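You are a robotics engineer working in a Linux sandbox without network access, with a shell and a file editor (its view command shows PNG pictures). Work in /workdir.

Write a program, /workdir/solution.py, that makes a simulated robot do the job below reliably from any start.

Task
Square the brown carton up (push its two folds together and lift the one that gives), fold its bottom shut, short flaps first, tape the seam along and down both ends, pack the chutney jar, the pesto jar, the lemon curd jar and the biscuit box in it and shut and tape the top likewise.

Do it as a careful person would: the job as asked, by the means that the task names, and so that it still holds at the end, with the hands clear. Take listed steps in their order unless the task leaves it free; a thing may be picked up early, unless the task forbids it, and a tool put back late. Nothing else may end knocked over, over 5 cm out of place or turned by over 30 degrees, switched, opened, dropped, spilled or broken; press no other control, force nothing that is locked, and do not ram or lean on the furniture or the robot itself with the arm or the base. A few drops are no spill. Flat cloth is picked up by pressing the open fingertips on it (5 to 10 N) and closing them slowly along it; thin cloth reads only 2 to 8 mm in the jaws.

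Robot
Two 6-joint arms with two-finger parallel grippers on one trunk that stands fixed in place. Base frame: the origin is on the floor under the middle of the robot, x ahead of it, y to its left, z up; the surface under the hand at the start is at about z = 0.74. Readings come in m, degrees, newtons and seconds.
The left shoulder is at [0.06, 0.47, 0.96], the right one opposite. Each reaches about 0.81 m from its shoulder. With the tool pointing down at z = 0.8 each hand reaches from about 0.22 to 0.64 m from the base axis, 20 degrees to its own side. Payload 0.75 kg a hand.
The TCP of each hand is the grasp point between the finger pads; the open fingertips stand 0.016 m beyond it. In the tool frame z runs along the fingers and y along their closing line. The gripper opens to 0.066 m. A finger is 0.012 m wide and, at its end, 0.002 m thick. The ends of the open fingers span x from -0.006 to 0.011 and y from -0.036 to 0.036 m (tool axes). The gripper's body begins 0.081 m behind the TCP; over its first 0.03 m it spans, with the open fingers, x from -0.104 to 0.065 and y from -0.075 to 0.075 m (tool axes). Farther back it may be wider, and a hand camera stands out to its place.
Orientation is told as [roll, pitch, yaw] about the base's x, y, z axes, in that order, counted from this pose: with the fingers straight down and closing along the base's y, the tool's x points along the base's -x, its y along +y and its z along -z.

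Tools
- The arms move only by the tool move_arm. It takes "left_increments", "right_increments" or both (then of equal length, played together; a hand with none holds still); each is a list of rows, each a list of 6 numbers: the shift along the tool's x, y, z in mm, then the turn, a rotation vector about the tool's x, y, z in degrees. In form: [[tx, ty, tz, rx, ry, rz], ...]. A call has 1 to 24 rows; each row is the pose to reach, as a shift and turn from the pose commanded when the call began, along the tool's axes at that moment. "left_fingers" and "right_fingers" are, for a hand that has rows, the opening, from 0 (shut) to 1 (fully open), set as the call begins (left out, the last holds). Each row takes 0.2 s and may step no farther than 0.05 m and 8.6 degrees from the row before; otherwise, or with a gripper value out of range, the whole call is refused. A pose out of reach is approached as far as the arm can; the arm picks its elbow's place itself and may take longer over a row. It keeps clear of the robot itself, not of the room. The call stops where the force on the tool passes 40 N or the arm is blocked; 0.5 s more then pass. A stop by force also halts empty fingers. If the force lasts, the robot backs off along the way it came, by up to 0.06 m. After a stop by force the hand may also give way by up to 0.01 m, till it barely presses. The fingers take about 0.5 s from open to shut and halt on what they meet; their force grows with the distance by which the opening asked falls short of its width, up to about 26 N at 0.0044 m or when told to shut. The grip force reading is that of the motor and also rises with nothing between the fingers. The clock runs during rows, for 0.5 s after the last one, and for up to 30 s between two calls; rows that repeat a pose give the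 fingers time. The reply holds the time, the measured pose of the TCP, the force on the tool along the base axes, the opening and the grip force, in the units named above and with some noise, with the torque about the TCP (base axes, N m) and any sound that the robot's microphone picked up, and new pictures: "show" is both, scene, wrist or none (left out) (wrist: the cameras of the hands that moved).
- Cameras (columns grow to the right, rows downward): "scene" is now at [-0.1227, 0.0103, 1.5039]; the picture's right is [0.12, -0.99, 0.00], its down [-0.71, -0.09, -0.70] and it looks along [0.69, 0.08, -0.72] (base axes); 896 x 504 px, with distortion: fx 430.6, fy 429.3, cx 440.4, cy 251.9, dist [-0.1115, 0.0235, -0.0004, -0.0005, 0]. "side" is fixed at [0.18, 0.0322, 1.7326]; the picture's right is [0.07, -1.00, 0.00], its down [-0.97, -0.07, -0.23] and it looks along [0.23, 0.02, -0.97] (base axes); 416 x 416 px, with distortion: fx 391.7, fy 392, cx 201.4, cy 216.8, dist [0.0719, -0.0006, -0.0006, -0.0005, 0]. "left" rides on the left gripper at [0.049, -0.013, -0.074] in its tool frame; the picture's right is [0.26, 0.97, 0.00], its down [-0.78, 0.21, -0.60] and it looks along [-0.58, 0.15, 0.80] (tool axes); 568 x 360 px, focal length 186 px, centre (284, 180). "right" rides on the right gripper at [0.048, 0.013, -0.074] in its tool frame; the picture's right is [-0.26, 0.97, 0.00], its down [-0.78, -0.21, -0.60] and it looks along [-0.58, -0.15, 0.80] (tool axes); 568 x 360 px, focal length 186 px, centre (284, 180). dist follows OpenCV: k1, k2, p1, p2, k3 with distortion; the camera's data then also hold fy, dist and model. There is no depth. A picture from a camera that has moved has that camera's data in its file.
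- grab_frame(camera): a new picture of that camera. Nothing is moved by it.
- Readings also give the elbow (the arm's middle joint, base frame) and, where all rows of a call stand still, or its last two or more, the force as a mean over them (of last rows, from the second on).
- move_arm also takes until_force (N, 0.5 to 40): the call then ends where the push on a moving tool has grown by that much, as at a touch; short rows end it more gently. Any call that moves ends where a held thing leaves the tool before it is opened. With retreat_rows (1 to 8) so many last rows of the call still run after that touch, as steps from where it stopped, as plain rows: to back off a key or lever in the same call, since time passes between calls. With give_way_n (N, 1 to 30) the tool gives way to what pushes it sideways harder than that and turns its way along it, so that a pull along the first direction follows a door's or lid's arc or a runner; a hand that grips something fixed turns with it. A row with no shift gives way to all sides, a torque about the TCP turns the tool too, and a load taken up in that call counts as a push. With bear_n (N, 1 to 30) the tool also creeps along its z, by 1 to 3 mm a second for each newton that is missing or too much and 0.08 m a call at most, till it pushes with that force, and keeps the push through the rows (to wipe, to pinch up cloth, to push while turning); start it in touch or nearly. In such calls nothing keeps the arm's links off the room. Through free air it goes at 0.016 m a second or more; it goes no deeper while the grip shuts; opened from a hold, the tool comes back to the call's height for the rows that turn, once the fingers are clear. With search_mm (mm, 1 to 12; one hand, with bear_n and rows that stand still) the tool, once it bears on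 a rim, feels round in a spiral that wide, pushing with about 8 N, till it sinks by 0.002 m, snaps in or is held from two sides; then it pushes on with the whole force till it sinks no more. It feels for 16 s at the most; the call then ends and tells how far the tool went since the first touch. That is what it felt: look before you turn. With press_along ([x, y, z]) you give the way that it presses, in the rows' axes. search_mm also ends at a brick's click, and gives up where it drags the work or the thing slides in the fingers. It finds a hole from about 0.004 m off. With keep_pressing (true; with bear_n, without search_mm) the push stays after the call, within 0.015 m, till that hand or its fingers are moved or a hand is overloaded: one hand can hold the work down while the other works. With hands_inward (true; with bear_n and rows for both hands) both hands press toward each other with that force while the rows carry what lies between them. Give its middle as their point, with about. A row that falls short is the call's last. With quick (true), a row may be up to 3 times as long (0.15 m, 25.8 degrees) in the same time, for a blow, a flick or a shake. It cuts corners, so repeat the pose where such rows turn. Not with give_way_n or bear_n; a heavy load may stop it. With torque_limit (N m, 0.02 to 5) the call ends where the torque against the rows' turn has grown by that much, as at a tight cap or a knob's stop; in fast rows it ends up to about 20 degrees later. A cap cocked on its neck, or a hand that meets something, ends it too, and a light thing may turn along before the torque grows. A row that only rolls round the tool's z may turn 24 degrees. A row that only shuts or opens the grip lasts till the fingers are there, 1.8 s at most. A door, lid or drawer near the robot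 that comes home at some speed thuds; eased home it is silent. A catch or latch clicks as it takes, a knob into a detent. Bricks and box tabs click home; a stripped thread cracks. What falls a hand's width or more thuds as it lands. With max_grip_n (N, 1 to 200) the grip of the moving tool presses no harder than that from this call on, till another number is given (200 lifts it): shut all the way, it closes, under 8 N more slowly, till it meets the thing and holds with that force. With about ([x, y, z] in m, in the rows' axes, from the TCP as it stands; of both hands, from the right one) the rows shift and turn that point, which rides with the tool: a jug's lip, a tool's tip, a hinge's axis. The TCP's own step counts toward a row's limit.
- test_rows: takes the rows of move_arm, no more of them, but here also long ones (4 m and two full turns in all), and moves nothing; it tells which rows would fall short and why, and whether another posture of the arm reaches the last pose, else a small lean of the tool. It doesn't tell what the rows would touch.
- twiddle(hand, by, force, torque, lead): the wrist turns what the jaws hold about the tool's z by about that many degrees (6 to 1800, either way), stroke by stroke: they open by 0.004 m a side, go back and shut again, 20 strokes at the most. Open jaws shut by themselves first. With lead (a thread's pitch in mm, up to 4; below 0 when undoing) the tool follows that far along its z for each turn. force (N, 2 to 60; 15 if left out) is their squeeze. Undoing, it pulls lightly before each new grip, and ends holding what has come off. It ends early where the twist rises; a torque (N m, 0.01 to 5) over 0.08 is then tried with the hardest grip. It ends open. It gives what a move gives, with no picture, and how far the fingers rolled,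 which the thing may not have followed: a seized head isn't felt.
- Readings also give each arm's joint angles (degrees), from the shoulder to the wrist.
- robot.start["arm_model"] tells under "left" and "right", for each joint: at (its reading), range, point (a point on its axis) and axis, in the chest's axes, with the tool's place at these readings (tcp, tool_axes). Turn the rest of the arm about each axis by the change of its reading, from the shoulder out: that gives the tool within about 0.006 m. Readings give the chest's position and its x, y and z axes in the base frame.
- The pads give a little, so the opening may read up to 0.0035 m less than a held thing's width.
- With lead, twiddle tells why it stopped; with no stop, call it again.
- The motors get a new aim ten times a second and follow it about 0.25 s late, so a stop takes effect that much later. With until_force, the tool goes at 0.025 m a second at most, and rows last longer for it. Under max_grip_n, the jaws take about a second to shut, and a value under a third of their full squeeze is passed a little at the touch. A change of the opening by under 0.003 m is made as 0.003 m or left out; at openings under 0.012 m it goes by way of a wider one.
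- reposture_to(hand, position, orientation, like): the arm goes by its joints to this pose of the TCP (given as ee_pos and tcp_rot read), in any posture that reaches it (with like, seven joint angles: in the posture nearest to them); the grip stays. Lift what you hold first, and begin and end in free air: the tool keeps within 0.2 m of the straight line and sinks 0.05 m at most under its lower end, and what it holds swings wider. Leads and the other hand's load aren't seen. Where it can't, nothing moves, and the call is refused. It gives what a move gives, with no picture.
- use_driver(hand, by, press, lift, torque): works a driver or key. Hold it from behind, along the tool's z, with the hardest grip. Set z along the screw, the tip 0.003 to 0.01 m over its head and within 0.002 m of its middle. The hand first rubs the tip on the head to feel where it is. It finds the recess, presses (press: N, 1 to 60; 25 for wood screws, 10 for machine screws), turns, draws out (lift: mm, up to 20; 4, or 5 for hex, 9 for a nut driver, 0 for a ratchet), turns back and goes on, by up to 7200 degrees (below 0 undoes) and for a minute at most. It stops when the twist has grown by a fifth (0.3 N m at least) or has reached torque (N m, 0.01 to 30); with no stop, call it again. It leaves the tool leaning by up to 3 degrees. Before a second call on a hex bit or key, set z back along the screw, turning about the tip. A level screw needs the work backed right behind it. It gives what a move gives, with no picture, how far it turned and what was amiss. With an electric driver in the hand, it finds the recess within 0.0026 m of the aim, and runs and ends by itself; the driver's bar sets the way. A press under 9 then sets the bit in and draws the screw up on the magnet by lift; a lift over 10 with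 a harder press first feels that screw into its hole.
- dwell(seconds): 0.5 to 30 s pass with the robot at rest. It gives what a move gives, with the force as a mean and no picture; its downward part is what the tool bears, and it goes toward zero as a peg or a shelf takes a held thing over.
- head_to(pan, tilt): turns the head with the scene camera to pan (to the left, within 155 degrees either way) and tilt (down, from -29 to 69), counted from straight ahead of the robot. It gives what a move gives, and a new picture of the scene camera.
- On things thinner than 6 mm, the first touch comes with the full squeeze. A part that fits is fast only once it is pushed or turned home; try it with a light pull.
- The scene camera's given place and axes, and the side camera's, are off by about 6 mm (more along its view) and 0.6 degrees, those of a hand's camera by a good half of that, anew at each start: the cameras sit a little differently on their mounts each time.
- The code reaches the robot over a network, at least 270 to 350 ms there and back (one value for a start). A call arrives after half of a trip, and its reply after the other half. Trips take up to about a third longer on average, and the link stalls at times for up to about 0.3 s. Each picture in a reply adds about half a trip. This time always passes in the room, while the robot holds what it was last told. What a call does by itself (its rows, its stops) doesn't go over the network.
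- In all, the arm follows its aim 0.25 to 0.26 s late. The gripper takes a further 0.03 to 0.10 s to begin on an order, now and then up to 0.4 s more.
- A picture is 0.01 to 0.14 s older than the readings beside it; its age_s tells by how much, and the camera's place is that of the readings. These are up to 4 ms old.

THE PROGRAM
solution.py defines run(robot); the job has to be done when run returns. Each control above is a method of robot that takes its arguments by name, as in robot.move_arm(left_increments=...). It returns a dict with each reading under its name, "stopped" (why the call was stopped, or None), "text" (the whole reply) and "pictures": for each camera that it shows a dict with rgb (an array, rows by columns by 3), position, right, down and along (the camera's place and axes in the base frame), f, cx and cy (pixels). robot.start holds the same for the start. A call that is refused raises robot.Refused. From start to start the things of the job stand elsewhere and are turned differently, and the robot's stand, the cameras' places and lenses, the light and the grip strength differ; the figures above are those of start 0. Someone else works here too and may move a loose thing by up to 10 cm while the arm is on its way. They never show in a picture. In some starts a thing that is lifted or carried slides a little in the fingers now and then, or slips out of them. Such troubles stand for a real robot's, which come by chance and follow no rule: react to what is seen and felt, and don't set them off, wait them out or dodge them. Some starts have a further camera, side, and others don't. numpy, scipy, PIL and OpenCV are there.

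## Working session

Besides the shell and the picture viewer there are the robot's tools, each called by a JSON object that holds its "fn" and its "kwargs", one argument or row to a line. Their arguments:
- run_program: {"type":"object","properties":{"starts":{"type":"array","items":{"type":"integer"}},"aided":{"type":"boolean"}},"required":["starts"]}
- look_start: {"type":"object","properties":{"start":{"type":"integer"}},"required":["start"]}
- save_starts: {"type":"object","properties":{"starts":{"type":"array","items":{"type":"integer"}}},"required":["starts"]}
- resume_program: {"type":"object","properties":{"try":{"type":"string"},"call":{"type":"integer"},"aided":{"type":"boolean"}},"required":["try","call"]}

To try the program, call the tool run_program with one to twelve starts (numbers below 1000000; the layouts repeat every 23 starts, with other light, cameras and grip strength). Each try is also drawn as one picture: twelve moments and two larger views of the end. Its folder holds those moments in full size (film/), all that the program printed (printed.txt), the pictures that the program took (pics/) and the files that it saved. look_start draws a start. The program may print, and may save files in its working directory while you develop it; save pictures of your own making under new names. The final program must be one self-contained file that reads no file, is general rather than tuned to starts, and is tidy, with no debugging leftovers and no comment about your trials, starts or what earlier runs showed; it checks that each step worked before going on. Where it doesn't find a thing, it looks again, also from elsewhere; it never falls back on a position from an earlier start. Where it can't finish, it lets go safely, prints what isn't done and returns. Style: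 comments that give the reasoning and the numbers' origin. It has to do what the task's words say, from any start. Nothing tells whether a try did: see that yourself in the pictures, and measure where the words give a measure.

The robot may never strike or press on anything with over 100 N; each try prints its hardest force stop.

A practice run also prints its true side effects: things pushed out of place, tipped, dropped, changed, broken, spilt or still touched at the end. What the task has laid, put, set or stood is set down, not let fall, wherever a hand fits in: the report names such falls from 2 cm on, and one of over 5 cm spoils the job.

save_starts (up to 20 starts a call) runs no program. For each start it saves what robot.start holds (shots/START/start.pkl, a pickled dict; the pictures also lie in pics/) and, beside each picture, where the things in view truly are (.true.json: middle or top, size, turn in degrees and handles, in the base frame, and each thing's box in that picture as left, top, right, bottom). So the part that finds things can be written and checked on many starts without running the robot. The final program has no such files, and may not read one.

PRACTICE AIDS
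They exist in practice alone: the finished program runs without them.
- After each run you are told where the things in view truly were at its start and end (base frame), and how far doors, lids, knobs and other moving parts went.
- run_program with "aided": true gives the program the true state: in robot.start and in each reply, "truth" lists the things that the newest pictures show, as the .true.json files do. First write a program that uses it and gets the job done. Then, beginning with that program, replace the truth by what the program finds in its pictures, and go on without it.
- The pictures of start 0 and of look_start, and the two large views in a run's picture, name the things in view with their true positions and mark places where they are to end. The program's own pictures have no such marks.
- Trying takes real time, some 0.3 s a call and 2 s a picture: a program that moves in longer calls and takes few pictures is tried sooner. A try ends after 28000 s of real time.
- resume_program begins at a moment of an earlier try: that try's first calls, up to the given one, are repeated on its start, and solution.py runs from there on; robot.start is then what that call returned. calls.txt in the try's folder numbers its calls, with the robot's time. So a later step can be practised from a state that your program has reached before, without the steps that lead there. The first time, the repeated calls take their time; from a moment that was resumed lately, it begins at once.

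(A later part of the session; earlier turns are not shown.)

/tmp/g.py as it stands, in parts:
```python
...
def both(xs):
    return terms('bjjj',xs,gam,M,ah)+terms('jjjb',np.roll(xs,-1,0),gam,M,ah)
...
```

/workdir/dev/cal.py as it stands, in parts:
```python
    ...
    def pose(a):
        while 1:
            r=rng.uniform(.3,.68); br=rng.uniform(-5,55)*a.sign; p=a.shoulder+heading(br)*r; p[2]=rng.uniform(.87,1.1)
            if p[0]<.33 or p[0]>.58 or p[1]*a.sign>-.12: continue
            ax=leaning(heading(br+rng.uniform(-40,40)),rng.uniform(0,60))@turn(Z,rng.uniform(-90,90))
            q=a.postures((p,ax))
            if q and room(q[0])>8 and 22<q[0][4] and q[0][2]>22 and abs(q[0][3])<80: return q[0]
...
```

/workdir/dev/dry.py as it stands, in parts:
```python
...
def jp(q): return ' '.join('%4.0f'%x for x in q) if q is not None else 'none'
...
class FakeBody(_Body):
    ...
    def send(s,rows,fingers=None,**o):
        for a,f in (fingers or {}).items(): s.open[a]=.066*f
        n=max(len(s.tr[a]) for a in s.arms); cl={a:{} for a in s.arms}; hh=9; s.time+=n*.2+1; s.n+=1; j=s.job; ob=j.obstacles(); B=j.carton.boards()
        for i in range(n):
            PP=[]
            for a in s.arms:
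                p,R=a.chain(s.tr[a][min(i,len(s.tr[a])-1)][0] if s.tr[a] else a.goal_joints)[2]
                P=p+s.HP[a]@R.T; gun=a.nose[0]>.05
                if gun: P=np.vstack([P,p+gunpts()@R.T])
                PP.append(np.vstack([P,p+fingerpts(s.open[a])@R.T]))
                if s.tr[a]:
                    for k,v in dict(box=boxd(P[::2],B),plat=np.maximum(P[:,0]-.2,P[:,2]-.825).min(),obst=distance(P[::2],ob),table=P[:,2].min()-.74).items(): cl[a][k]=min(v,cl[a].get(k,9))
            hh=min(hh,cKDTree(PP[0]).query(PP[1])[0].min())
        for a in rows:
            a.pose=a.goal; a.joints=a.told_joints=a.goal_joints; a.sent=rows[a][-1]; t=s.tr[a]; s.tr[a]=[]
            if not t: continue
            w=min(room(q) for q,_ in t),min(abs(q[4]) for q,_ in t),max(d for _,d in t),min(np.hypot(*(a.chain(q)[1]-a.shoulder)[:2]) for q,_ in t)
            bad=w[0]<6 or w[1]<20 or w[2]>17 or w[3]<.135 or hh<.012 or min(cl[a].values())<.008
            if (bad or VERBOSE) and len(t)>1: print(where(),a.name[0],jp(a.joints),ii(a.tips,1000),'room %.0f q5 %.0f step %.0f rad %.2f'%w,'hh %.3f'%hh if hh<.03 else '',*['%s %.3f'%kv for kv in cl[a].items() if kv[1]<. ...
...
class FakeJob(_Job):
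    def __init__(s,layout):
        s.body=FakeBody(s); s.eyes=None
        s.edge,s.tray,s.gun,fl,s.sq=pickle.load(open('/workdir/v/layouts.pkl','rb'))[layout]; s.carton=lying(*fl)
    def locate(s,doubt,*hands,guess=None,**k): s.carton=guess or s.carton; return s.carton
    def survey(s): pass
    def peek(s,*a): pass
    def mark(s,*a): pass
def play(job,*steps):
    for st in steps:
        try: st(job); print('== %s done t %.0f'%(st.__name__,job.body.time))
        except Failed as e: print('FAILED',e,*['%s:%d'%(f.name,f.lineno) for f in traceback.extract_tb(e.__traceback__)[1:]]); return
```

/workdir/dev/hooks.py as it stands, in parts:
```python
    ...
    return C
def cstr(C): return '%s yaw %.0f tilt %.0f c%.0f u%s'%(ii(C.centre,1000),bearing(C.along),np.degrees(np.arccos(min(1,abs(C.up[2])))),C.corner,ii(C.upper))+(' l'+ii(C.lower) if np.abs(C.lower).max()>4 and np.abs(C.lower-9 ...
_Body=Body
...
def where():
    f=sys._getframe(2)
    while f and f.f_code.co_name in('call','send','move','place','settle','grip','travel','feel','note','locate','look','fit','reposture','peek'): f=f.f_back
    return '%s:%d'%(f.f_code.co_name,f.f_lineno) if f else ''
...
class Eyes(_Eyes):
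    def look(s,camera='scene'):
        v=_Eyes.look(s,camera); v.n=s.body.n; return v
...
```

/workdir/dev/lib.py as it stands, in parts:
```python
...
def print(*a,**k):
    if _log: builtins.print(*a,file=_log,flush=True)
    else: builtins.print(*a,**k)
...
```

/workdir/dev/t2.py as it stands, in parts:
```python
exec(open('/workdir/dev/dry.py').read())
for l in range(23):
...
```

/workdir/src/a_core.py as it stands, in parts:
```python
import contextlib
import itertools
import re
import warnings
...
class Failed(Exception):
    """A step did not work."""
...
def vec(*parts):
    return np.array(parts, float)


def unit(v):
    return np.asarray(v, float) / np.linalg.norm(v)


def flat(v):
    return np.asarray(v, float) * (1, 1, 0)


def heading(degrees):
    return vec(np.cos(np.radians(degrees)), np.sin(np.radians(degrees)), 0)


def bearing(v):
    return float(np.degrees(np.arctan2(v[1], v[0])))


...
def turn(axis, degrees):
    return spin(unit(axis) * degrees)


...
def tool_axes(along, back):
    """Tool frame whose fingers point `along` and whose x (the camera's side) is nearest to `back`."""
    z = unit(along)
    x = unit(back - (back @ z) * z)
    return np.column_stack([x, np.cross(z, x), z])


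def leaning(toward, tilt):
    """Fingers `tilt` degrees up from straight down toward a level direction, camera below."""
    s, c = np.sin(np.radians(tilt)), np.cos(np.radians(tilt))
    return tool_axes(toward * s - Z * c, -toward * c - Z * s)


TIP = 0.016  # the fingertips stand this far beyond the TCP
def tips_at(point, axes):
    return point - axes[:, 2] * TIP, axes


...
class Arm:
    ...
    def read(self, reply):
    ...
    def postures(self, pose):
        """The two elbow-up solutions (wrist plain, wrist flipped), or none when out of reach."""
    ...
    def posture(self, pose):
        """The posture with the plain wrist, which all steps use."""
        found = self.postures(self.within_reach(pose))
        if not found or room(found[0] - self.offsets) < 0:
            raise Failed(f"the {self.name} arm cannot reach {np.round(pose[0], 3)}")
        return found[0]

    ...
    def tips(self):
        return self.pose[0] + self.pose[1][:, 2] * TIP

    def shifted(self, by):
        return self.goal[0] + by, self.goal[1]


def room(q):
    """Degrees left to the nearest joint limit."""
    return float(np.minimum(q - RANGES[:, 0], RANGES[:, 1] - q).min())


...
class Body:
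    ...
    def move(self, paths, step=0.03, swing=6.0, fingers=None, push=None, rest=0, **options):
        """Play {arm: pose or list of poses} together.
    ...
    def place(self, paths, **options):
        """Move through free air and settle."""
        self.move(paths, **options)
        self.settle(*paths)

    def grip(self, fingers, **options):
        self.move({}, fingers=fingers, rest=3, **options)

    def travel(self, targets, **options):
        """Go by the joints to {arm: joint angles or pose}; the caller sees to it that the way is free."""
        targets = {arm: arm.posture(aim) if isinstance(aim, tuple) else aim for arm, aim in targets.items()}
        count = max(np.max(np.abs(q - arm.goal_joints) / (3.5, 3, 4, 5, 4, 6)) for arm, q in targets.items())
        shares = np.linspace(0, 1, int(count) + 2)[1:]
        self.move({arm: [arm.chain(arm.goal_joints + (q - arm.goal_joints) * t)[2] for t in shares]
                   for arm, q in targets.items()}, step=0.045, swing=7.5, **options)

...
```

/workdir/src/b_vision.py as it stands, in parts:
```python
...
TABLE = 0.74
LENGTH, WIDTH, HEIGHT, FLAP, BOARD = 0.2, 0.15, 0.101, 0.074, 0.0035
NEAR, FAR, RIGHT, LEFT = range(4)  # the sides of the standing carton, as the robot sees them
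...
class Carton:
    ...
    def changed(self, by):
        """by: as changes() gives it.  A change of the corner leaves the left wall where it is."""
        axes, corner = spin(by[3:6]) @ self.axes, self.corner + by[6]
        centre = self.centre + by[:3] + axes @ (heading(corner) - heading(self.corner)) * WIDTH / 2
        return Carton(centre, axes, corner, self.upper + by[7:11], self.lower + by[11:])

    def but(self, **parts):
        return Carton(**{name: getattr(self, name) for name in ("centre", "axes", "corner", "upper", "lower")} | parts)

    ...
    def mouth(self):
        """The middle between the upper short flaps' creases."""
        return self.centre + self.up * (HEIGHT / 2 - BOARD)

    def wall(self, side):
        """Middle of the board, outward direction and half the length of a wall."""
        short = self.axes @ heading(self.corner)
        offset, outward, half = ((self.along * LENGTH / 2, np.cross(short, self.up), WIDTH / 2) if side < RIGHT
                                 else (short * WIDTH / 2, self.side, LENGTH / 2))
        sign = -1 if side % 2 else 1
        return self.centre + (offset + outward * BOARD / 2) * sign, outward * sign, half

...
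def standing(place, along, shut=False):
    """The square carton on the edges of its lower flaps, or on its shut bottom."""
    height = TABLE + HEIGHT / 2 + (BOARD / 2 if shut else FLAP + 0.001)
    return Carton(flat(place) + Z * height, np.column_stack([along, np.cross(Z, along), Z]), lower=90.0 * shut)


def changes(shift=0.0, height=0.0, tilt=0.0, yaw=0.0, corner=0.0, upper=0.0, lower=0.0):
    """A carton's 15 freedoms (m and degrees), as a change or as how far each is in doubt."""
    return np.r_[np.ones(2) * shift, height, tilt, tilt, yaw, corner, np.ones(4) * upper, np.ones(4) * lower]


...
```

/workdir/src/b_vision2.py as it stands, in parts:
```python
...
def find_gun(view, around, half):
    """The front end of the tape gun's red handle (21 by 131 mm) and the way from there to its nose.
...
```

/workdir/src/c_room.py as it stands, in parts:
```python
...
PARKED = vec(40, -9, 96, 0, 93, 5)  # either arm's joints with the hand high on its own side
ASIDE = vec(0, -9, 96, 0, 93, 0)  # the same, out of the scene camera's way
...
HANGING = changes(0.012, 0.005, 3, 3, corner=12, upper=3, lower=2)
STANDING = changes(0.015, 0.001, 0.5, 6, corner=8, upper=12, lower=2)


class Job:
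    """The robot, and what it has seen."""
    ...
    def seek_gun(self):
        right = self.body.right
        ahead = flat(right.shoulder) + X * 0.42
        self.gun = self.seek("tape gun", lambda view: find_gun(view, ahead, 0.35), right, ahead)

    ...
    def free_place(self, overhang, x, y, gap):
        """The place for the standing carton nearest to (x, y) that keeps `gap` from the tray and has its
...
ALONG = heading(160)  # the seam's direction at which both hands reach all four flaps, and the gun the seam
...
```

```bash
cd /workdir && cat > src/e_flaps.py <<'EOF'


# ----------------------------------------------------------------------------
# Folding the upper flaps.  They spring back to half their angle, and the empty carton slides at 0.5 N, so a
# hand always holds what is folded and takes up the other one's push.
# ----------------------------------------------------------------------------
def squared(carton):
    """The standing carton, exactly level and square."""
    along = unit(flat(carton.along))
    return carton.but(axes=np.column_stack([along, np.cross(Z, along), Z]), corner=90.0)


def on_flap(carton, side, angle, radius, clear=0.0):
    """The point `clear` off the outer face of a flap that is bent by `angle`, `radius` from its crease."""
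    crease, outward = carton.crease(side)
    return crease + turn(np.cross(outward, Z), angle) @ (Z * radius + outward * clear)


def against(carton, side, angle):
    """The direction that folds this flap further."""
    return on_flap(carton, side, angle, 0, -1) - carton.crease(side)[0]


def nip(carton, side, angle, back, tilt, offset):
    """The hand that pinches a flap, leaning by `tilt` in its plane toward `back`, where its camera is."""
    flap = on_flap(carton, side, angle, 1) - carton.crease(side)[0]
    s, c = np.sin(np.radians(tilt)), np.cos(np.radians(tilt))
    return tips_at(on_flap(carton, side, angle, 0.034) + back * offset, tool_axes(-flap * c - back * s, back * c - flap * s))


def backed(pose, by):
    return pose[0] - pose[1][:, 2] * by, pose[1]


def take_flaps(job, holds):
    """Pinch flaps with {arm: function that gives its pose on a carton}.  Returns the carton as last seen."""
    body = job.body
    for _ in range(3):
        for arm, hold in holds.items():
            body.travel({arm: backed(hold(job.carton), 0.07)}, fingers={arm: 0.8})
        carton = job.locate(STANDING)
        body.place({arm: backed(hold(carton), 0.05) for arm, hold in holds.items()})
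        body.move({arm: hold(carton) for arm, hold in holds.items()}, step=0.015)
        body.grip(dict.fromkeys(holds, 0))
        if all(map(holds_card, holds)):
            return carton
        leave_flaps(body, *holds)
    raise Failed("the hands do not get hold of the flaps")


def leave_flaps(body, *arms):
    body.grip(dict.fromkeys(arms, 0.7))
    body.move({arm: backed(arm.goal, 0.06) for arm in arms})


def loosen_short_flaps(job):
    """Bend each stiff short flap in a pinch: a push would shear the open tube."""
    body, right = job.body, job.body.right
    for side in (FAR, NEAR):
        def hold(carton, angle=None):
            back = np.cross(Z, carton.wall(NEAR)[1])
            return nip(carton, side, carton.upper[side] if angle is None else angle, back, 15, -0.015)

        if job.carton.upper[side] < 10:
            carton = take_flaps(job, {right: hold})
            body.move({right: [hold(carton, angle) for angle in (10, 20, 31, 42, 33, 25)]}, step=0.01, swing=4)
            leave_flaps(body, right)
            job.carton.upper[side] = 18
    job.locate(STANDING)


def slide(body, arm, point):
    """Bring pressed fingertips over `point`: friction holds them back by several millimetres."""
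    for _ in range(5):
        miss = flat(point - arm.tips)
        if np.linalg.norm(miss) < 0.0015:
            break
        body.move({arm: arm.shifted(miss * 0.9)}, step=0.008)
    body.move({arm: arm.shifted(-flat(arm.lag) * 0.7)})


def fold_short_flaps(job):
    """Push both short flaps in together, which squares the tube, and leave the right hand holding both.

    Their edges end up 52 mm apart, and its open fingers span 66.
    """
    body = job.body
    left, right = body.arms
    carton = squared(job.locate(STANDING))
    a, s = carton.along, carton.side

    def hands(angle):
        """The left fingertips push the near flap, and the pad of a right finger the far one."""
        near = min(max(angle, angle * 1.2), 96)
        radii = np.interp(angle, (-42, -15, 30), (0.07, 0.06, 0.05)), np.interp(angle, (-42, -15), (0.066, 0.058))
        return {left: tips_at(on_flap(carton, NEAR, near, radii[0], 0.005), leaning(-a, np.interp(near, (-25, 30), (65, 40)))),
                right: tips_at(on_flap(carton, FAR, angle, radii[1]) + a * 0.0345 + s * 0.015 + Z * 0.002, tool_axes(-Z, s))}

    first = min(*carton.upper[:2], 20) - 14
    for arm in (right, left):
        point, axes = hands(first)[arm]
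        body.travel({arm: (point + Z * 0.05, axes)}, fingers={arm: arm is right})
    body.place(hands(first), step=0.015)
    for angle in (-15, 5, 25, 45, 60, 75, 88):
        if angle > first + 5:
            body.move(hands(angle), push={left: against(carton, NEAR, angle) * 4, right: against(carton, FAR, angle) * 4},
                      step=0.01)
    for _ in range(5):  # near 80 degrees the flaps' corners catch on the long walls' rims
        high = [arm for arm in body.arms if arm.tips[2] > carton.mouth[2] + 0.006]
        if high:
            body.move({arm: arm.shifted(-Z * 0.0045) for arm in high})
    carton = squared(job.locate(HELD, guess=carton.but(upper=(90, 90, *carton.upper[2:]))))
    slide(body, right, carton.mouth + carton.side * 0.018)
    body.move({left: [left.shifted(Z * 0.03 + a * 0.02), left.shifted(Z * 0.11 + a * 0.08)]}, push={left: 0 * Z})
    body.move({right: right.shifted(-Z * 0.003)}, push={right: -Z * 5})
    body.move({left: left.shifted(Y * 0.12 + Z * 0.04)})
    body.travel({left: PARKED})


def fold_left_flap(job):
    """Half shut, the left flap keeps the short ones down, and the right hand can leave from under it."""
    body = job.body
    left, right = body.arms
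    carton = squared(job.locate(HELD))
    a, s = carton.along, carton.side

    def hand(angle):
        lean = np.clip(130 - angle, 50, 78)  # low, to pass under the right hand
        return tips_at(on_flap(carton, LEFT, angle, np.interp(angle, (-48, -20), (0.07, 0.063)), 0.004),
                       tool_axes(leaning(s, lean)[:, 2], a))

    first = min(carton.upper[LEFT], -8) - 22
    point, axes = hand(first)
    body.travel({left: (point + Z * 0.05 - s * 0.03, axes)}, fingers={left: 0})
    body.place({left: hand(first)})
    for angle in (-20, -5, 5, 15, 25, 35, 44, 52):
        body.move({left: hand(angle)}, push={left: against(carton, LEFT, angle) * 3}, step=0.01)
    carton.upper[LEFT] = 48
    if job.locate(HELD, guess=carton).upper[LEFT] < 30:
        raise Failed("the left flap jams")
    body.move({right: right.shifted(Z * 0.1 + s * 0.02)}, push={right: 0 * Z})
    for angle in (62, 75, 90, 97):
        body.move({left: hand(angle)}, push={left: against(carton, LEFT, angle) * 4}, step=0.01)
    body.move({left: left.shifted(-Z * 0.002)}, push={left: -Z * 6})  # from 10 N on, shut fingertips pierce the card
    job.carton.upper[LEFT] = 90


def fold_right_flap(job):
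    body, right = job.body, job.body.right
    body.move({right: right.shifted(job.carton.side * 0.08 + Z * 0.02)}, fingers={right: 0})
    carton = squared(job.locate(HELD))
    a, s = carton.along, carton.side

    def hand(angle):
        axes = turn(s, -12) @ turn(a, -np.interp(angle, (-45, -15, 12), (55, 48, 30))) @ tool_axes(-Z, a)
        return tips_at(on_flap(carton, RIGHT, angle, np.interp(angle, (-45, -15), (0.07, 0.06)), 0.004) - a * 0.03, axes)

    first = min(carton.upper[RIGHT], 0) - 16
    point, axes = hand(first)
    body.travel({right: (point + Z * 0.05, axes)})
    body.place({right: hand(first)}, step=0.015)
    # A crease that has never been bent takes 7 N at about 16 degrees.
    for angle, force in ((-15, 3), (3, 4), (12, 7), (20, 7), (30, 5), (45, 4), (60, 4), (75, 4), (90, 4), (94, 6)):
        if angle > first + 5:
            body.move({right: hand(angle)}, push={right: against(carton, RIGHT, angle) * force}, step=0.01)
    job.carton.upper[RIGHT] = 90


def hold_seam(job):
    """The left hand lets its flap spring up and comes down on it again, open, astride the seam's near end."""
    body = job.body
    left, right = body.arms
    carton = squared(job.locate(HELD))
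    a, s = carton.along, carton.side

    def hand(angle, radius, roll=12):
        axes = turn(a, roll) @ leaning(-a, 35)  # rolled, so that the left finger comes down first
        return tips_at(on_flap(carton, LEFT, angle, radius, 0.005) + a * 0.062 + axes[:, 1] * np.sign(axes[:, 1] @ s) * 0.034, axes)

    body.move({left: [left.shifted(Z * 0.03 - s * 0.005), left.shifted(Z * 0.07 - s * 0.04)]}, push={left: 0 * Z}, step=0.012)
    body.move({left: left.shifted(Z * 0.03 + a * 0.04)}, fingers={left: 1})
    point, axes = hand(25, 0.055)
    body.travel({left: (point + Z * 0.03, axes)})
    body.place({left: hand(28, 0.055)}, step=0.015)
    body.move({left: [hand(50, 0.052), hand(70, 0.048), hand(88, 0.044)]}, push={left: -Z * 3}, step=0.01)
    body.move({left: hand(96, 0.042, 0)}, push={left: -Z * 9}, step=0.01)
    body.move({right: right.shifted(Z * 0.1 + s * 0.05)}, push={right: 0 * Z})
    body.move({right: right.shifted(Z * 0.05 + s * 0.05)}, fingers={right: 1})
    if job.locate(HELD).upper[2:].min() < 78:
        raise Failed("the flaps do not lie flat")


def fold_flaps(job):
    for step in (fold_short_flaps, fold_left_flap, fold_right_flap, hold_seam):
        step(job)
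EOF
cat > src/f_tape.py <<'EOF'


# ----------------------------------------------------------------------------
# Taping.  Lifted by the front of its handle, the gun swings nose down between the pads till the handle's tail
# rests against the gripper.  That is the same seat every time.
# ----------------------------------------------------------------------------
GUN_AXES = turn(Y, -47) @ np.diag([1.0, -1.0, -1.0])  # its nose, its left and the roller's axle, in the tool's frame
ROLLER = GUN_AXES @ vec(0.194, -0.0325, 0.013)
GUN_LOAD = 2.0, ROLLER + GUN_AXES @ vec(-0.11, 0.05, 0)


def gun_grasp(job, lift=0.0):
    """The right hand on the lying gun's handle, or on the way up from it, on which the roller stays put.

    The hand leans a little to keep the wrist bent, and turns off the handle's line where the wrist's range ends.
    """
    front, nose = job.gun
    point = flat(front) - nose * (0.03 - np.interp(lift, (0.03, 0.12), (0, 0.04))) + Z * (TABLE + 0.026 + lift)
    for skew in sorted(range(-14, 15), key=abs):
        way = turn(Z, skew) @ nose
        axes = tool_axes(leaning(way, 8)[:, 2], way)
        rolls = [job.body.right.postures((flat(point) + Z * z, axes))[0] for z in (TABLE + 0.026, TABLE + 0.15)]
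        if all(room(q - job.body.right.offsets) > 2 for q in rolls) and rolls[0][5] * rolls[1][5] > 0:
            return point, axes
    raise Failed("the right hand cannot reach the tape gun")


def take_gun(job):
    body, right = job.body, job.body.right
    for _ in range(3):
        body.travel({right: ASIDE}, fingers={right: 1})
        job.seek_gun()
        point, axes = gun_grasp(job)
        body.travel({right: (point + Z * 0.17, axes)})
        found = find_gun(job.eyes.look("right"), job.gun[0], 0.2)
        if found is None or np.linalg.norm(flat(found[0] - job.gun[0])) > 0.025:
            continue
        job.gun = found
        point, axes = gun_grasp(job)
        body.travel({right: (point + Z * 0.05, axes)})
        body.place({right: (point, axes)}, step=0.012)
        body.grip({right: 0}, max_grip_n=200)
        if 0.018 < right.gap < 0.027:
            right.load = GUN_LOAD
            body.move({right: [(gun_grasp(job, lift)[0], axes) for lift in (0.06, 0.12, 0.22)]}, step=0.012)
            right.nose = ROLLER
            return
        body.grip({right: 1})
        body.move({right: right.shifted(Z * 0.15)})
    raise Failed("the right hand does not get hold of the tape gun")


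def return_gun(job):
    body, right = job.body, job.body.right
    axes = gun_grasp(job)[1]
    body.travel({right: (gun_grasp(job, 0.22)[0], axes)})
    right.nose, right.load = Z * TIP, (0.0, Z)
    body.move({right: [(gun_grasp(job, lift)[0], axes) for lift in (0.12, 0.06, 0.002)]}, step=0.01)
    body.grip({right: 1})
    body.move({right: right.shifted(Z * 0.15)})
    body.travel({right: PARKED})


def roller_at(carton, along, height, slope, roll=0.0):
    """The hand's pose that has the roller's middle `along` the seam and `height` over the shut flaps.

    The handle stands `slope` degrees up from the way of travel; `roll` turns the gun about the seam.
    """
    a, s = carton.along, carton.side
    nose = -turn(s, -slope) @ a
    axes = turn(a, roll) @ np.column_stack([nose, np.cross(s, nose), s]) @ GUN_AXES.T
    return carton.centre + a * along + Z * (HEIGHT / 2 + BOARD / 2 + height) - axes @ ROLLER, axes


def lay_tape(job):
    """Roll the tape up the far wall, along the seam and down the near wall, and cut it there.

    The roller (12 mm radius) touches a wall 115 mm from the middle.  The gun lays tape only while its handle
    is within 110 degrees of the way of travel, and each piece is heard to rip off the roll.
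    """
    body = job.body
    left, right = body.arms
    carton = squared(job.locate(HELD))
    a, s = carton.along, carton.side

    def roll(*stages, push=None, **options):
        body.move({right: [roller_at(carton, *stage) for stage in stages]}, step=0.005, swing=3,
                  push=None if push is None else {right: push}, **options)

    point, axes = roller_at(carton, -0.19, 0.07, 105)
    body.travel({right: (point + s * 0.05, axes)})
    body.place({right: roller_at(carton, -0.145, -0.038, 105)})
    body.place({right: roller_at(carton, -0.128, -0.038, 105)})
    roll((-0.104, -0.038, 105), push=a * 5, rest=2)
    roll((-0.104, 0.02, 105))
    roll((-0.095, 0.02, 100), push=0 * Z)  # pressed down any sooner, the roller catches on the edge
    roll((-0.095, 0.008, 100), push=-Z * 4)
    roll((-0.005, 0.008, 100))

    # Half taped, the flaps stay shut: the left hand leaves the seam and holds the carton by its left edge.
    body.move({left: [left.shifted(Z * 0.03 + a * 0.01), left.shifted(Z * 0.05 + a * 0.05 - s * 0.08),
                      left.shifted(Z * 0.05 + a * 0.05 - s * 0.16)]}, push={left: 0 * Z}, step=0.015)
    point, axes = tips_at(on_flap(carton, LEFT, 90, 0.019, 0.002) - a * 0.04, leaning(s, 50))
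    body.travel({left: (point + Z * 0.04 - s * 0.05, axes)})
    body.place({left: (point + Z * 0.02, axes)})
    body.move({left: (point, axes)}, push={left: -Z * 8}, step=0.006)

    roll((0.03, 0.008, 85), (0.06, 0.008, 65), (0.095, 0.008, 47))
    roll((0.13, 0.010, 33), push=-Z)
    roll((0.135, -0.004, 16, 8), push=0 * Z)
    roll((0.111, -0.008, 16, 8), push=-a * 5)
    # On the low, upright carton the gripper meets the robot's platform at a depth of 38 mm.
    for depth in (0.014, 0.02, 0.026, 0.032):
        roll((0.111, -depth, 16, 8))
    roll((0.115, -0.034, 55))  # the blade meets the tape at about 48 degrees
    body.move({right: [roller_at(carton, 0.145, -0.025, 52), roller_at(carton, 0.145, 0.06, 60)]}, push={right: 0 * Z}, step=0.01)
    body.move({right: right.shifted(s * 0.15 + Z * 0.05)})
    body.move({left: [left.shifted(Z * 0.03), left.shifted(Z * 0.1 - s * 0.08)]}, push={left: 0 * Z}, step=0.012)
    body.travel({left: PARKED})


def tape_seam(job):
    for step in (take_gun, lay_tape, return_gun):
        step(job)
EOF
cat > src/g_turn.py <<'EOF'


# ----------------------------------------------------------------------------
# Turning the carton upright and opening its top for the hand.
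# ----------------------------------------------------------------------------
def turn_over(job):
    """Squeeze the long walls and turn the carton half round between the hands.

    The right hand's open fingertips stand square on their wall and grip it; the left one's shut, slanting tips
    slide on theirs and are only the pivot.
    """
    body = job.body
    left, right = body.arms
    level, lifted = TABLE + 0.103, TABLE + 0.172  # by its centre of gravity; high enough for its corners to swing
    landed = TABLE + 2 * (HEIGHT / 2 + FLAP + 0.001 - 0.103) + 0.103 - FLAP + BOARD / 2

    def hands(place, yaw, roll, height, gap=0.0):
        # The right hand begins and ends rolled by 45 degrees, and its wrist is raised a little, or it would
        # meet the table.  The left one leans far enough to clear the carton, but keeps its camera above the jars.
        a, s = heading(yaw), heading(yaw + 90)
        middle, half = flat(place) + Z * height, WIDTH / 2 + BOARD + gap
        back = turn(s, roll - 45) @ a
        return {right: tips_at(middle + s * half, tool_axes(-s - back * back[2] * 0.17, back)),
                left: tips_at(middle - s * half, leaning(s, np.interp(height, (level, lifted), (44, 58))))}

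    def squeeze(yaw, force):
        return {left: heading(yaw + 90) * force, right: heading(yaw + 90) * -force}

    for _ in range(3):
        start = job.locate(TAPED).centre, bearing(job.carton.along) % 360
        body.travel(hands(*start, 0, 0.97, 0.05), fingers={left: 0, right: 1})
        body.place(hands(*start, 0, level, 0.02))
        if np.linalg.norm(job.locate(TAPED).centre - start[0]) < 0.006:
            break
        body.move(hands(*start, 0, 0.97, 0.05))
    body.move(hands(*start, 0, level), step=0.006)
    body.move({}, push=squeeze(start[1], 7), rest=2)
    body.move(hands(*start, 0, level + 0.028), step=0.01)
    end = job.free_place(0.08, 0.38, -0.07, 0.02), 170
    body.move(hands(*end, 0, lifted), push=squeeze(end[1], 7), step=0.01, swing=4)
    for roll in (45, 90, 135, 180):
        body.move(hands(*end, roll, lifted), step=0.01)
    body.move(hands(*end, 180, landed + 0.02), step=0.01, swing=4)
    body.move(hands(*end, 180, landed), step=0.006)
    body.move(hands(*end, 180, landed + 0.002, 0.02), push=squeeze(end[1], 0), step=0.008)
    body.move(hands(*end, 180, 0.97, 0.05))
    body.travel({left: PARKED, right: PARKED})
    job.locate(STANDING, guess=standing(end[0], heading(end[1]), shut=True))


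def spread_flaps(job):
    """Carry the carton by its long flaps to where it is packed, and bend all four flaps out by 55 degrees.

    They come back to about 27, which lets the hand in.  Opposite flaps are bent together, or the carton would rise.
    """
    body = job.body
    left, right = body.arms

    def long_hold(arm, carton, angle=None):
        side, tilt, offset = (LEFT, 10, 0.025) if arm is left else (RIGHT, -15, -0.01)
        return nip(carton, side, carton.upper[side] if angle is None else angle, carton.along, tilt, offset)

    def short_hold(arm, carton, angle=None):
        side, back, tilt, offset = (NEAR, -carton.side, 10, 0) if arm is left else (FAR, carton.side, 19, 0.01)
        return nip(carton, side, carton.upper[side] if angle is None else angle, back, tilt, offset)

    def bend(hold, stages):
        body.move({arm: [hold(arm, *stage) for stage in stages] for arm in body.arms}, step=0.01, swing=4)

    carton = take_flaps(job, {arm: functools.partial(long_hold, arm) for arm in (right, left)})
    goal = standing(job.free_place(0.06, 0.34, -0.055, 0.015), ALONG, shut=True)
    raised = changes(height=0.008)
    bend(long_hold, [(carton.changed(raised), -10), (goal.changed(raised), -15), (goal, -35), (goal, -56), (goal, -28)])
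    leave_flaps(body, left, right)
    body.move({arm: arm.shifted(Z * 0.03) for arm in body.arms})
    body.travel({left: PARKED})
    job.locate(STANDING, guess=goal.but(upper=(0, 0, -26, -26)))
    carton = take_flaps(job, {arm: functools.partial(short_hold, arm) for arm in (right, left)})
    bend(short_hold, [(carton, angle) for angle in (-15, -30, -42, -54, -40, -28)])
    leave_flaps(body, left, right)
    body.travel({left: PARKED, right: PARKED})
    job.locate(STANDING, guess=carton.but(upper=-26))
EOF
python3 - <<'EOF'
p='/workdir/src/a_core.py'; s=open(p).read(); s=s.replace("import itertools\n","import functools\nimport itertools\n"); open(p,'w').write(s)
p='/workdir/src/c_room.py'; s=open(p).read()
s=s.replace('''upper=12, lower=2)
''','''upper=12, lower=2)
HELD = changes(0.008, 0.001, 0.5, 4, corner=3, upper=10, lower=1)
TAPED = changes(0.015, 0.001, 0.5, 6, corner=1, upper=2, lower=2)
''')
open(p,'w').write(s)
p='/workdir/dev/dry.py'; s=open(p).read()
s=s.replace("s.body=FakeBody(s); s.eyes=None","s.body=FakeBody(s); s.eyes=type('E',(),dict(look=lambda *a:None))(); globals()['find_gun']=lambda *a:s.gun")
s=s.replace("    def survey(s): pass","    def survey(s): pass\n    def seek_gun(s): pass")
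s=s.replace("        for a,f in (fingers or {}).items(): s.open[a]=.066*f","        for a,f in (fingers or {}).items(): s.open[a]=.066*f; a.gap=.022 if 'gun' in where() else getattr(s,'width',.0035) if f==0 else .066*f")
open(p,'w').write(s)
EOF
cat > dev/t1.py <<'EOF'
exec(open('/workdir/dev/dry.py').read())
for l in map(int,sys.argv[2:]):
    print('######',l); j=FakeJob(l); w=sys.argv[1]
    if 'q' in w: play(j,open_tube,square_up)
    j.carton=standing(j.free_place(0.08, 0.355, -0.07, 0.03),ALONG)
    if 'b' in w: play(j,loosen_short_flaps,fold_flaps,tape_seam)
    j.carton=j.carton.but(upper=90)
    if 'f' in w: play(j,turn_over,spread_flaps)
    j.carton=standing(j.free_place(0.06, 0.34, -0.055, 0.015),ALONG,True).but(upper=-26)
    if 'p' in w: play(j,pack)
    if 't' in w: play(j,fold_flaps,tape_seam)
EOF
python3 dev/t1.py bft 0 2>&1 | cut -c1-170; python3 - <<'EOF'
exec(open('/workdir/dev/dry.py').read())
for l in range(23):
    j=FakeJob(l)
    try: p=gun_grasp(j); print(l,'yaw %.0f'%bearing(j.gun[1]),'skew %.0f'%(bearing(p[1][:,0])-bearing(j.gun[1])),jp(j.body.right.posture(p)),end=' || ' if l%2==0 else '\n')
    except Exception as e: print(l,repr(e))
EOF
```

```text
###### 0
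loosen_short_flaps:66 r   52   22   84  -23   53  -11 (442 -86 943) room 42 q5 51 step 6 rad 0.44  box 0.000
loosen_short_flaps:66 r   52   22   83   30   69  -24 (278 -26 943) room 41 q5 61 step 4 rad 0.44  box 0.005
== loosen_short_flaps done t 30
fold_short_flaps:106 l   78   28   78  -40   57   75 (295 -48 946) room 42 q5 57 step 1 rad 0.48 hh 0.008
fold_short_flaps:106 r   50   28   67    0   85  -20 (375 -93 956) room 39 q5 85 step 1 rad 0.49 hh 0.008
fold_short_flaps:106 l   77   30   78  -41   55   76 (303 -51 933) room 40 q5 55 step 1 rad 0.48 hh 0.003
fold_short_flaps:106 r   51   27   70    0   82  -19 (366 -90 944) room 42 q5 82 step 1 rad 0.49 hh 0.003
fold_short_flaps:106 l   76   31   79  -42   53   77 (306 -52 918) room 39 q5 53 step 1 rad 0.49 hh 0.004
fold_short_flaps:106 r   52   27   73    0   80  -18 (360 -88 930) room 43 q5 80 step 1 rad 0.49 hh 0.004
fold_short_flaps:106 l   76   32   79  -42   53   78 (307 -52 912) room 38 q5 53 step 0 rad 0.49 hh 0.003 box 0.018
fold_short_flaps:106 r   52   28   75    0   77  -18 (359 -87 917) room 42 q5 77 step 1 rad 0.49 hh 0.003 box 0.011
slide:78 r   53   27   76    0   77  -17 (350 -87 917) room 43 q5 77 step 1 rad 0.48 hh 0.005 box 0.011
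fold_short_flaps:114 l   85   19   79  -39   68   75 (231 -25 1022) room 40 q5 55 step 3 rad 0.45 hh 0.007
fold_left_flap:137 l   37   36   84   88   69  -28 (373 -19 975) room 34 q5 69 step 1 rad 0.48 hh 0.010
fold_left_flap:137 l   38   37   84   88   68  -28 (370 -29 970) room 33 q5 68 step 1 rad 0.48 hh 0.008
fold_right_flap:165 r   39   16  100   34   48   43 (377 -96 920) room 54 q5 48 step 1 rad 0.41  box 0.001
== fold_flaps done t 126
== tape_seam done t 257
turn_over:32 r   33   38  147  148   90  -48 (321 -163 843) room 22 q5 72 step 8 rad 0.19  plat 0.004
turn_over:36 r   36   38  144  151   87  -46 (328 -144 843) room 24 q5 87 step 1 rad 0.21  plat 0.006
FAILED the right arm cannot reach [ 0.363 -0.163  0.914] turn_over:42 move:280 aim:32 aim:182
fold_short_flaps:102 r   44   36   56   -0   88  -26 (438 -106 941) room 5 q5 68 step 7 rad 0.29  box -0.001
fold_short_flaps:102 l   96   23  105  -77   65  122 (199 -4 939) room 39 q5 52 step 6 rad 0.41  box 0.001
fold_short_flaps:106 l   79   31   89  -48   48   88 (280 -33 873) room 39 q5 48 step 1 rad 0.46 hh 0.008 box 0.014
fold_short_flaps:106 r   53   31   76   -0   73  -17 (360 -78 882) room 39 q5 73 step 1 rad 0.49 hh 0.008
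fold_short_flaps:106 l   78   33   89  -49   47   89 (288 -36 859) room 37 q5 47 step 1 rad 0.47 hh 0.003 box 0.005
fold_short_flaps:106 r   54   31   78   -0   71  -16 (351 -75 870) room 39 q5 71 step 1 rad 0.49 hh 0.003
fold_short_flaps:106 l   78   35   88  -50   45   91 (291 -37 844) room 35 q5 45 step 1 rad 0.47 hh 0.004 box 0.006
fold_short_flaps:106 r   54   32   79   -0   68  -16 (345 -73 856) room 38 q5 68 step 1 rad 0.49 hh 0.004
fold_short_flaps:106 l   78   35   89  -51   45   91 (292 -37 839) room 35 q5 45 step 0 rad 0.47 hh 0.003 box 0.002
fold_short_flaps:106 r   55   33   81   -0   66  -15 (344 -72 843) room 37 q5 66 step 1 rad 0.49 hh 0.003
slide:78 r   55   32   82   -0   66  -15 (335 -72 843) room 37 q5 66 step 1 rad 0.48 hh 0.005
fold_short_flaps:114 l   87   19   92  -44   59   87 (216 -10 949) room 37 q5 46 step 3 rad 0.43 hh 0.007
fold_left_flap:137 l   37   41   92   92   70  -41 (358 -4 902) room 29 q5 70 step 1 rad 0.46 hh 0.010
fold_left_flap:137 l   38   42   91   93   69  -41 (355 -14 897) room 28 q5 69 step 1 rad 0.46 hh 0.008 box 0.017
fold_right_flap:165 r   42   23  105   41   37   35 (362 -81 847) room 47 q5 37 step 1 rad 0.41  box 0.003
== fold_flaps done t 391
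== tape_seam done t 525
0 yaw -14 skew 0   -2   30  109   -3   33 -165 || 1 yaw -10 skew -1   -5   23  123   -2   26 -172
2 yaw 5 skew 0   -6   28  112    3   32  166 || 3 yaw 3 skew 0  -18   39   90    4   43  157
4 yaw -2 skew 0   -9   23  123    2   26  171 || 5 yaw -8 skew 0    8   16  138   -7   19 -157
6 yaw 18 skew -0   -7   39   90    5   43  151 || 7 yaw -9 skew -3   -5   25  120   -2   28 -172
8 yaw 23 skew 0  -14   26  116    9   31  135 || 9 yaw -1 skew 0  -14   26  117    4   29  163
10 yaw -14 skew -6  -14   42   85   -1   45 -172 || 11 yaw 21 skew 0  -25   26  117   11   32  125
12 yaw -23 skew 0   -6   27  116   -5   30 -160 || 13 yaw -17 skew 0   -4   27  114   -4   31 -164
14 yaw -10 skew -1   -3   29  111   -2   32 -171 || 15 yaw -2 skew 2   -6   23  123    2   26  172
16 yaw 12 skew 0   -4   24  120    5   28  160 || 17 yaw 8 skew 0   -8   23  122    5   27  159
18 yaw 14 skew 0  -22   35   99    7   40  139 || 19 yaw 2 skew 1   -5   30  109    2   33  171
20 yaw 1 skew 4   -2   32  104    2   36  171 || 21 yaw 25 skew 0   -0   27  115    7   31  149
22 yaw 6 skew 0   -2   28  113    2   31  170 || 
```

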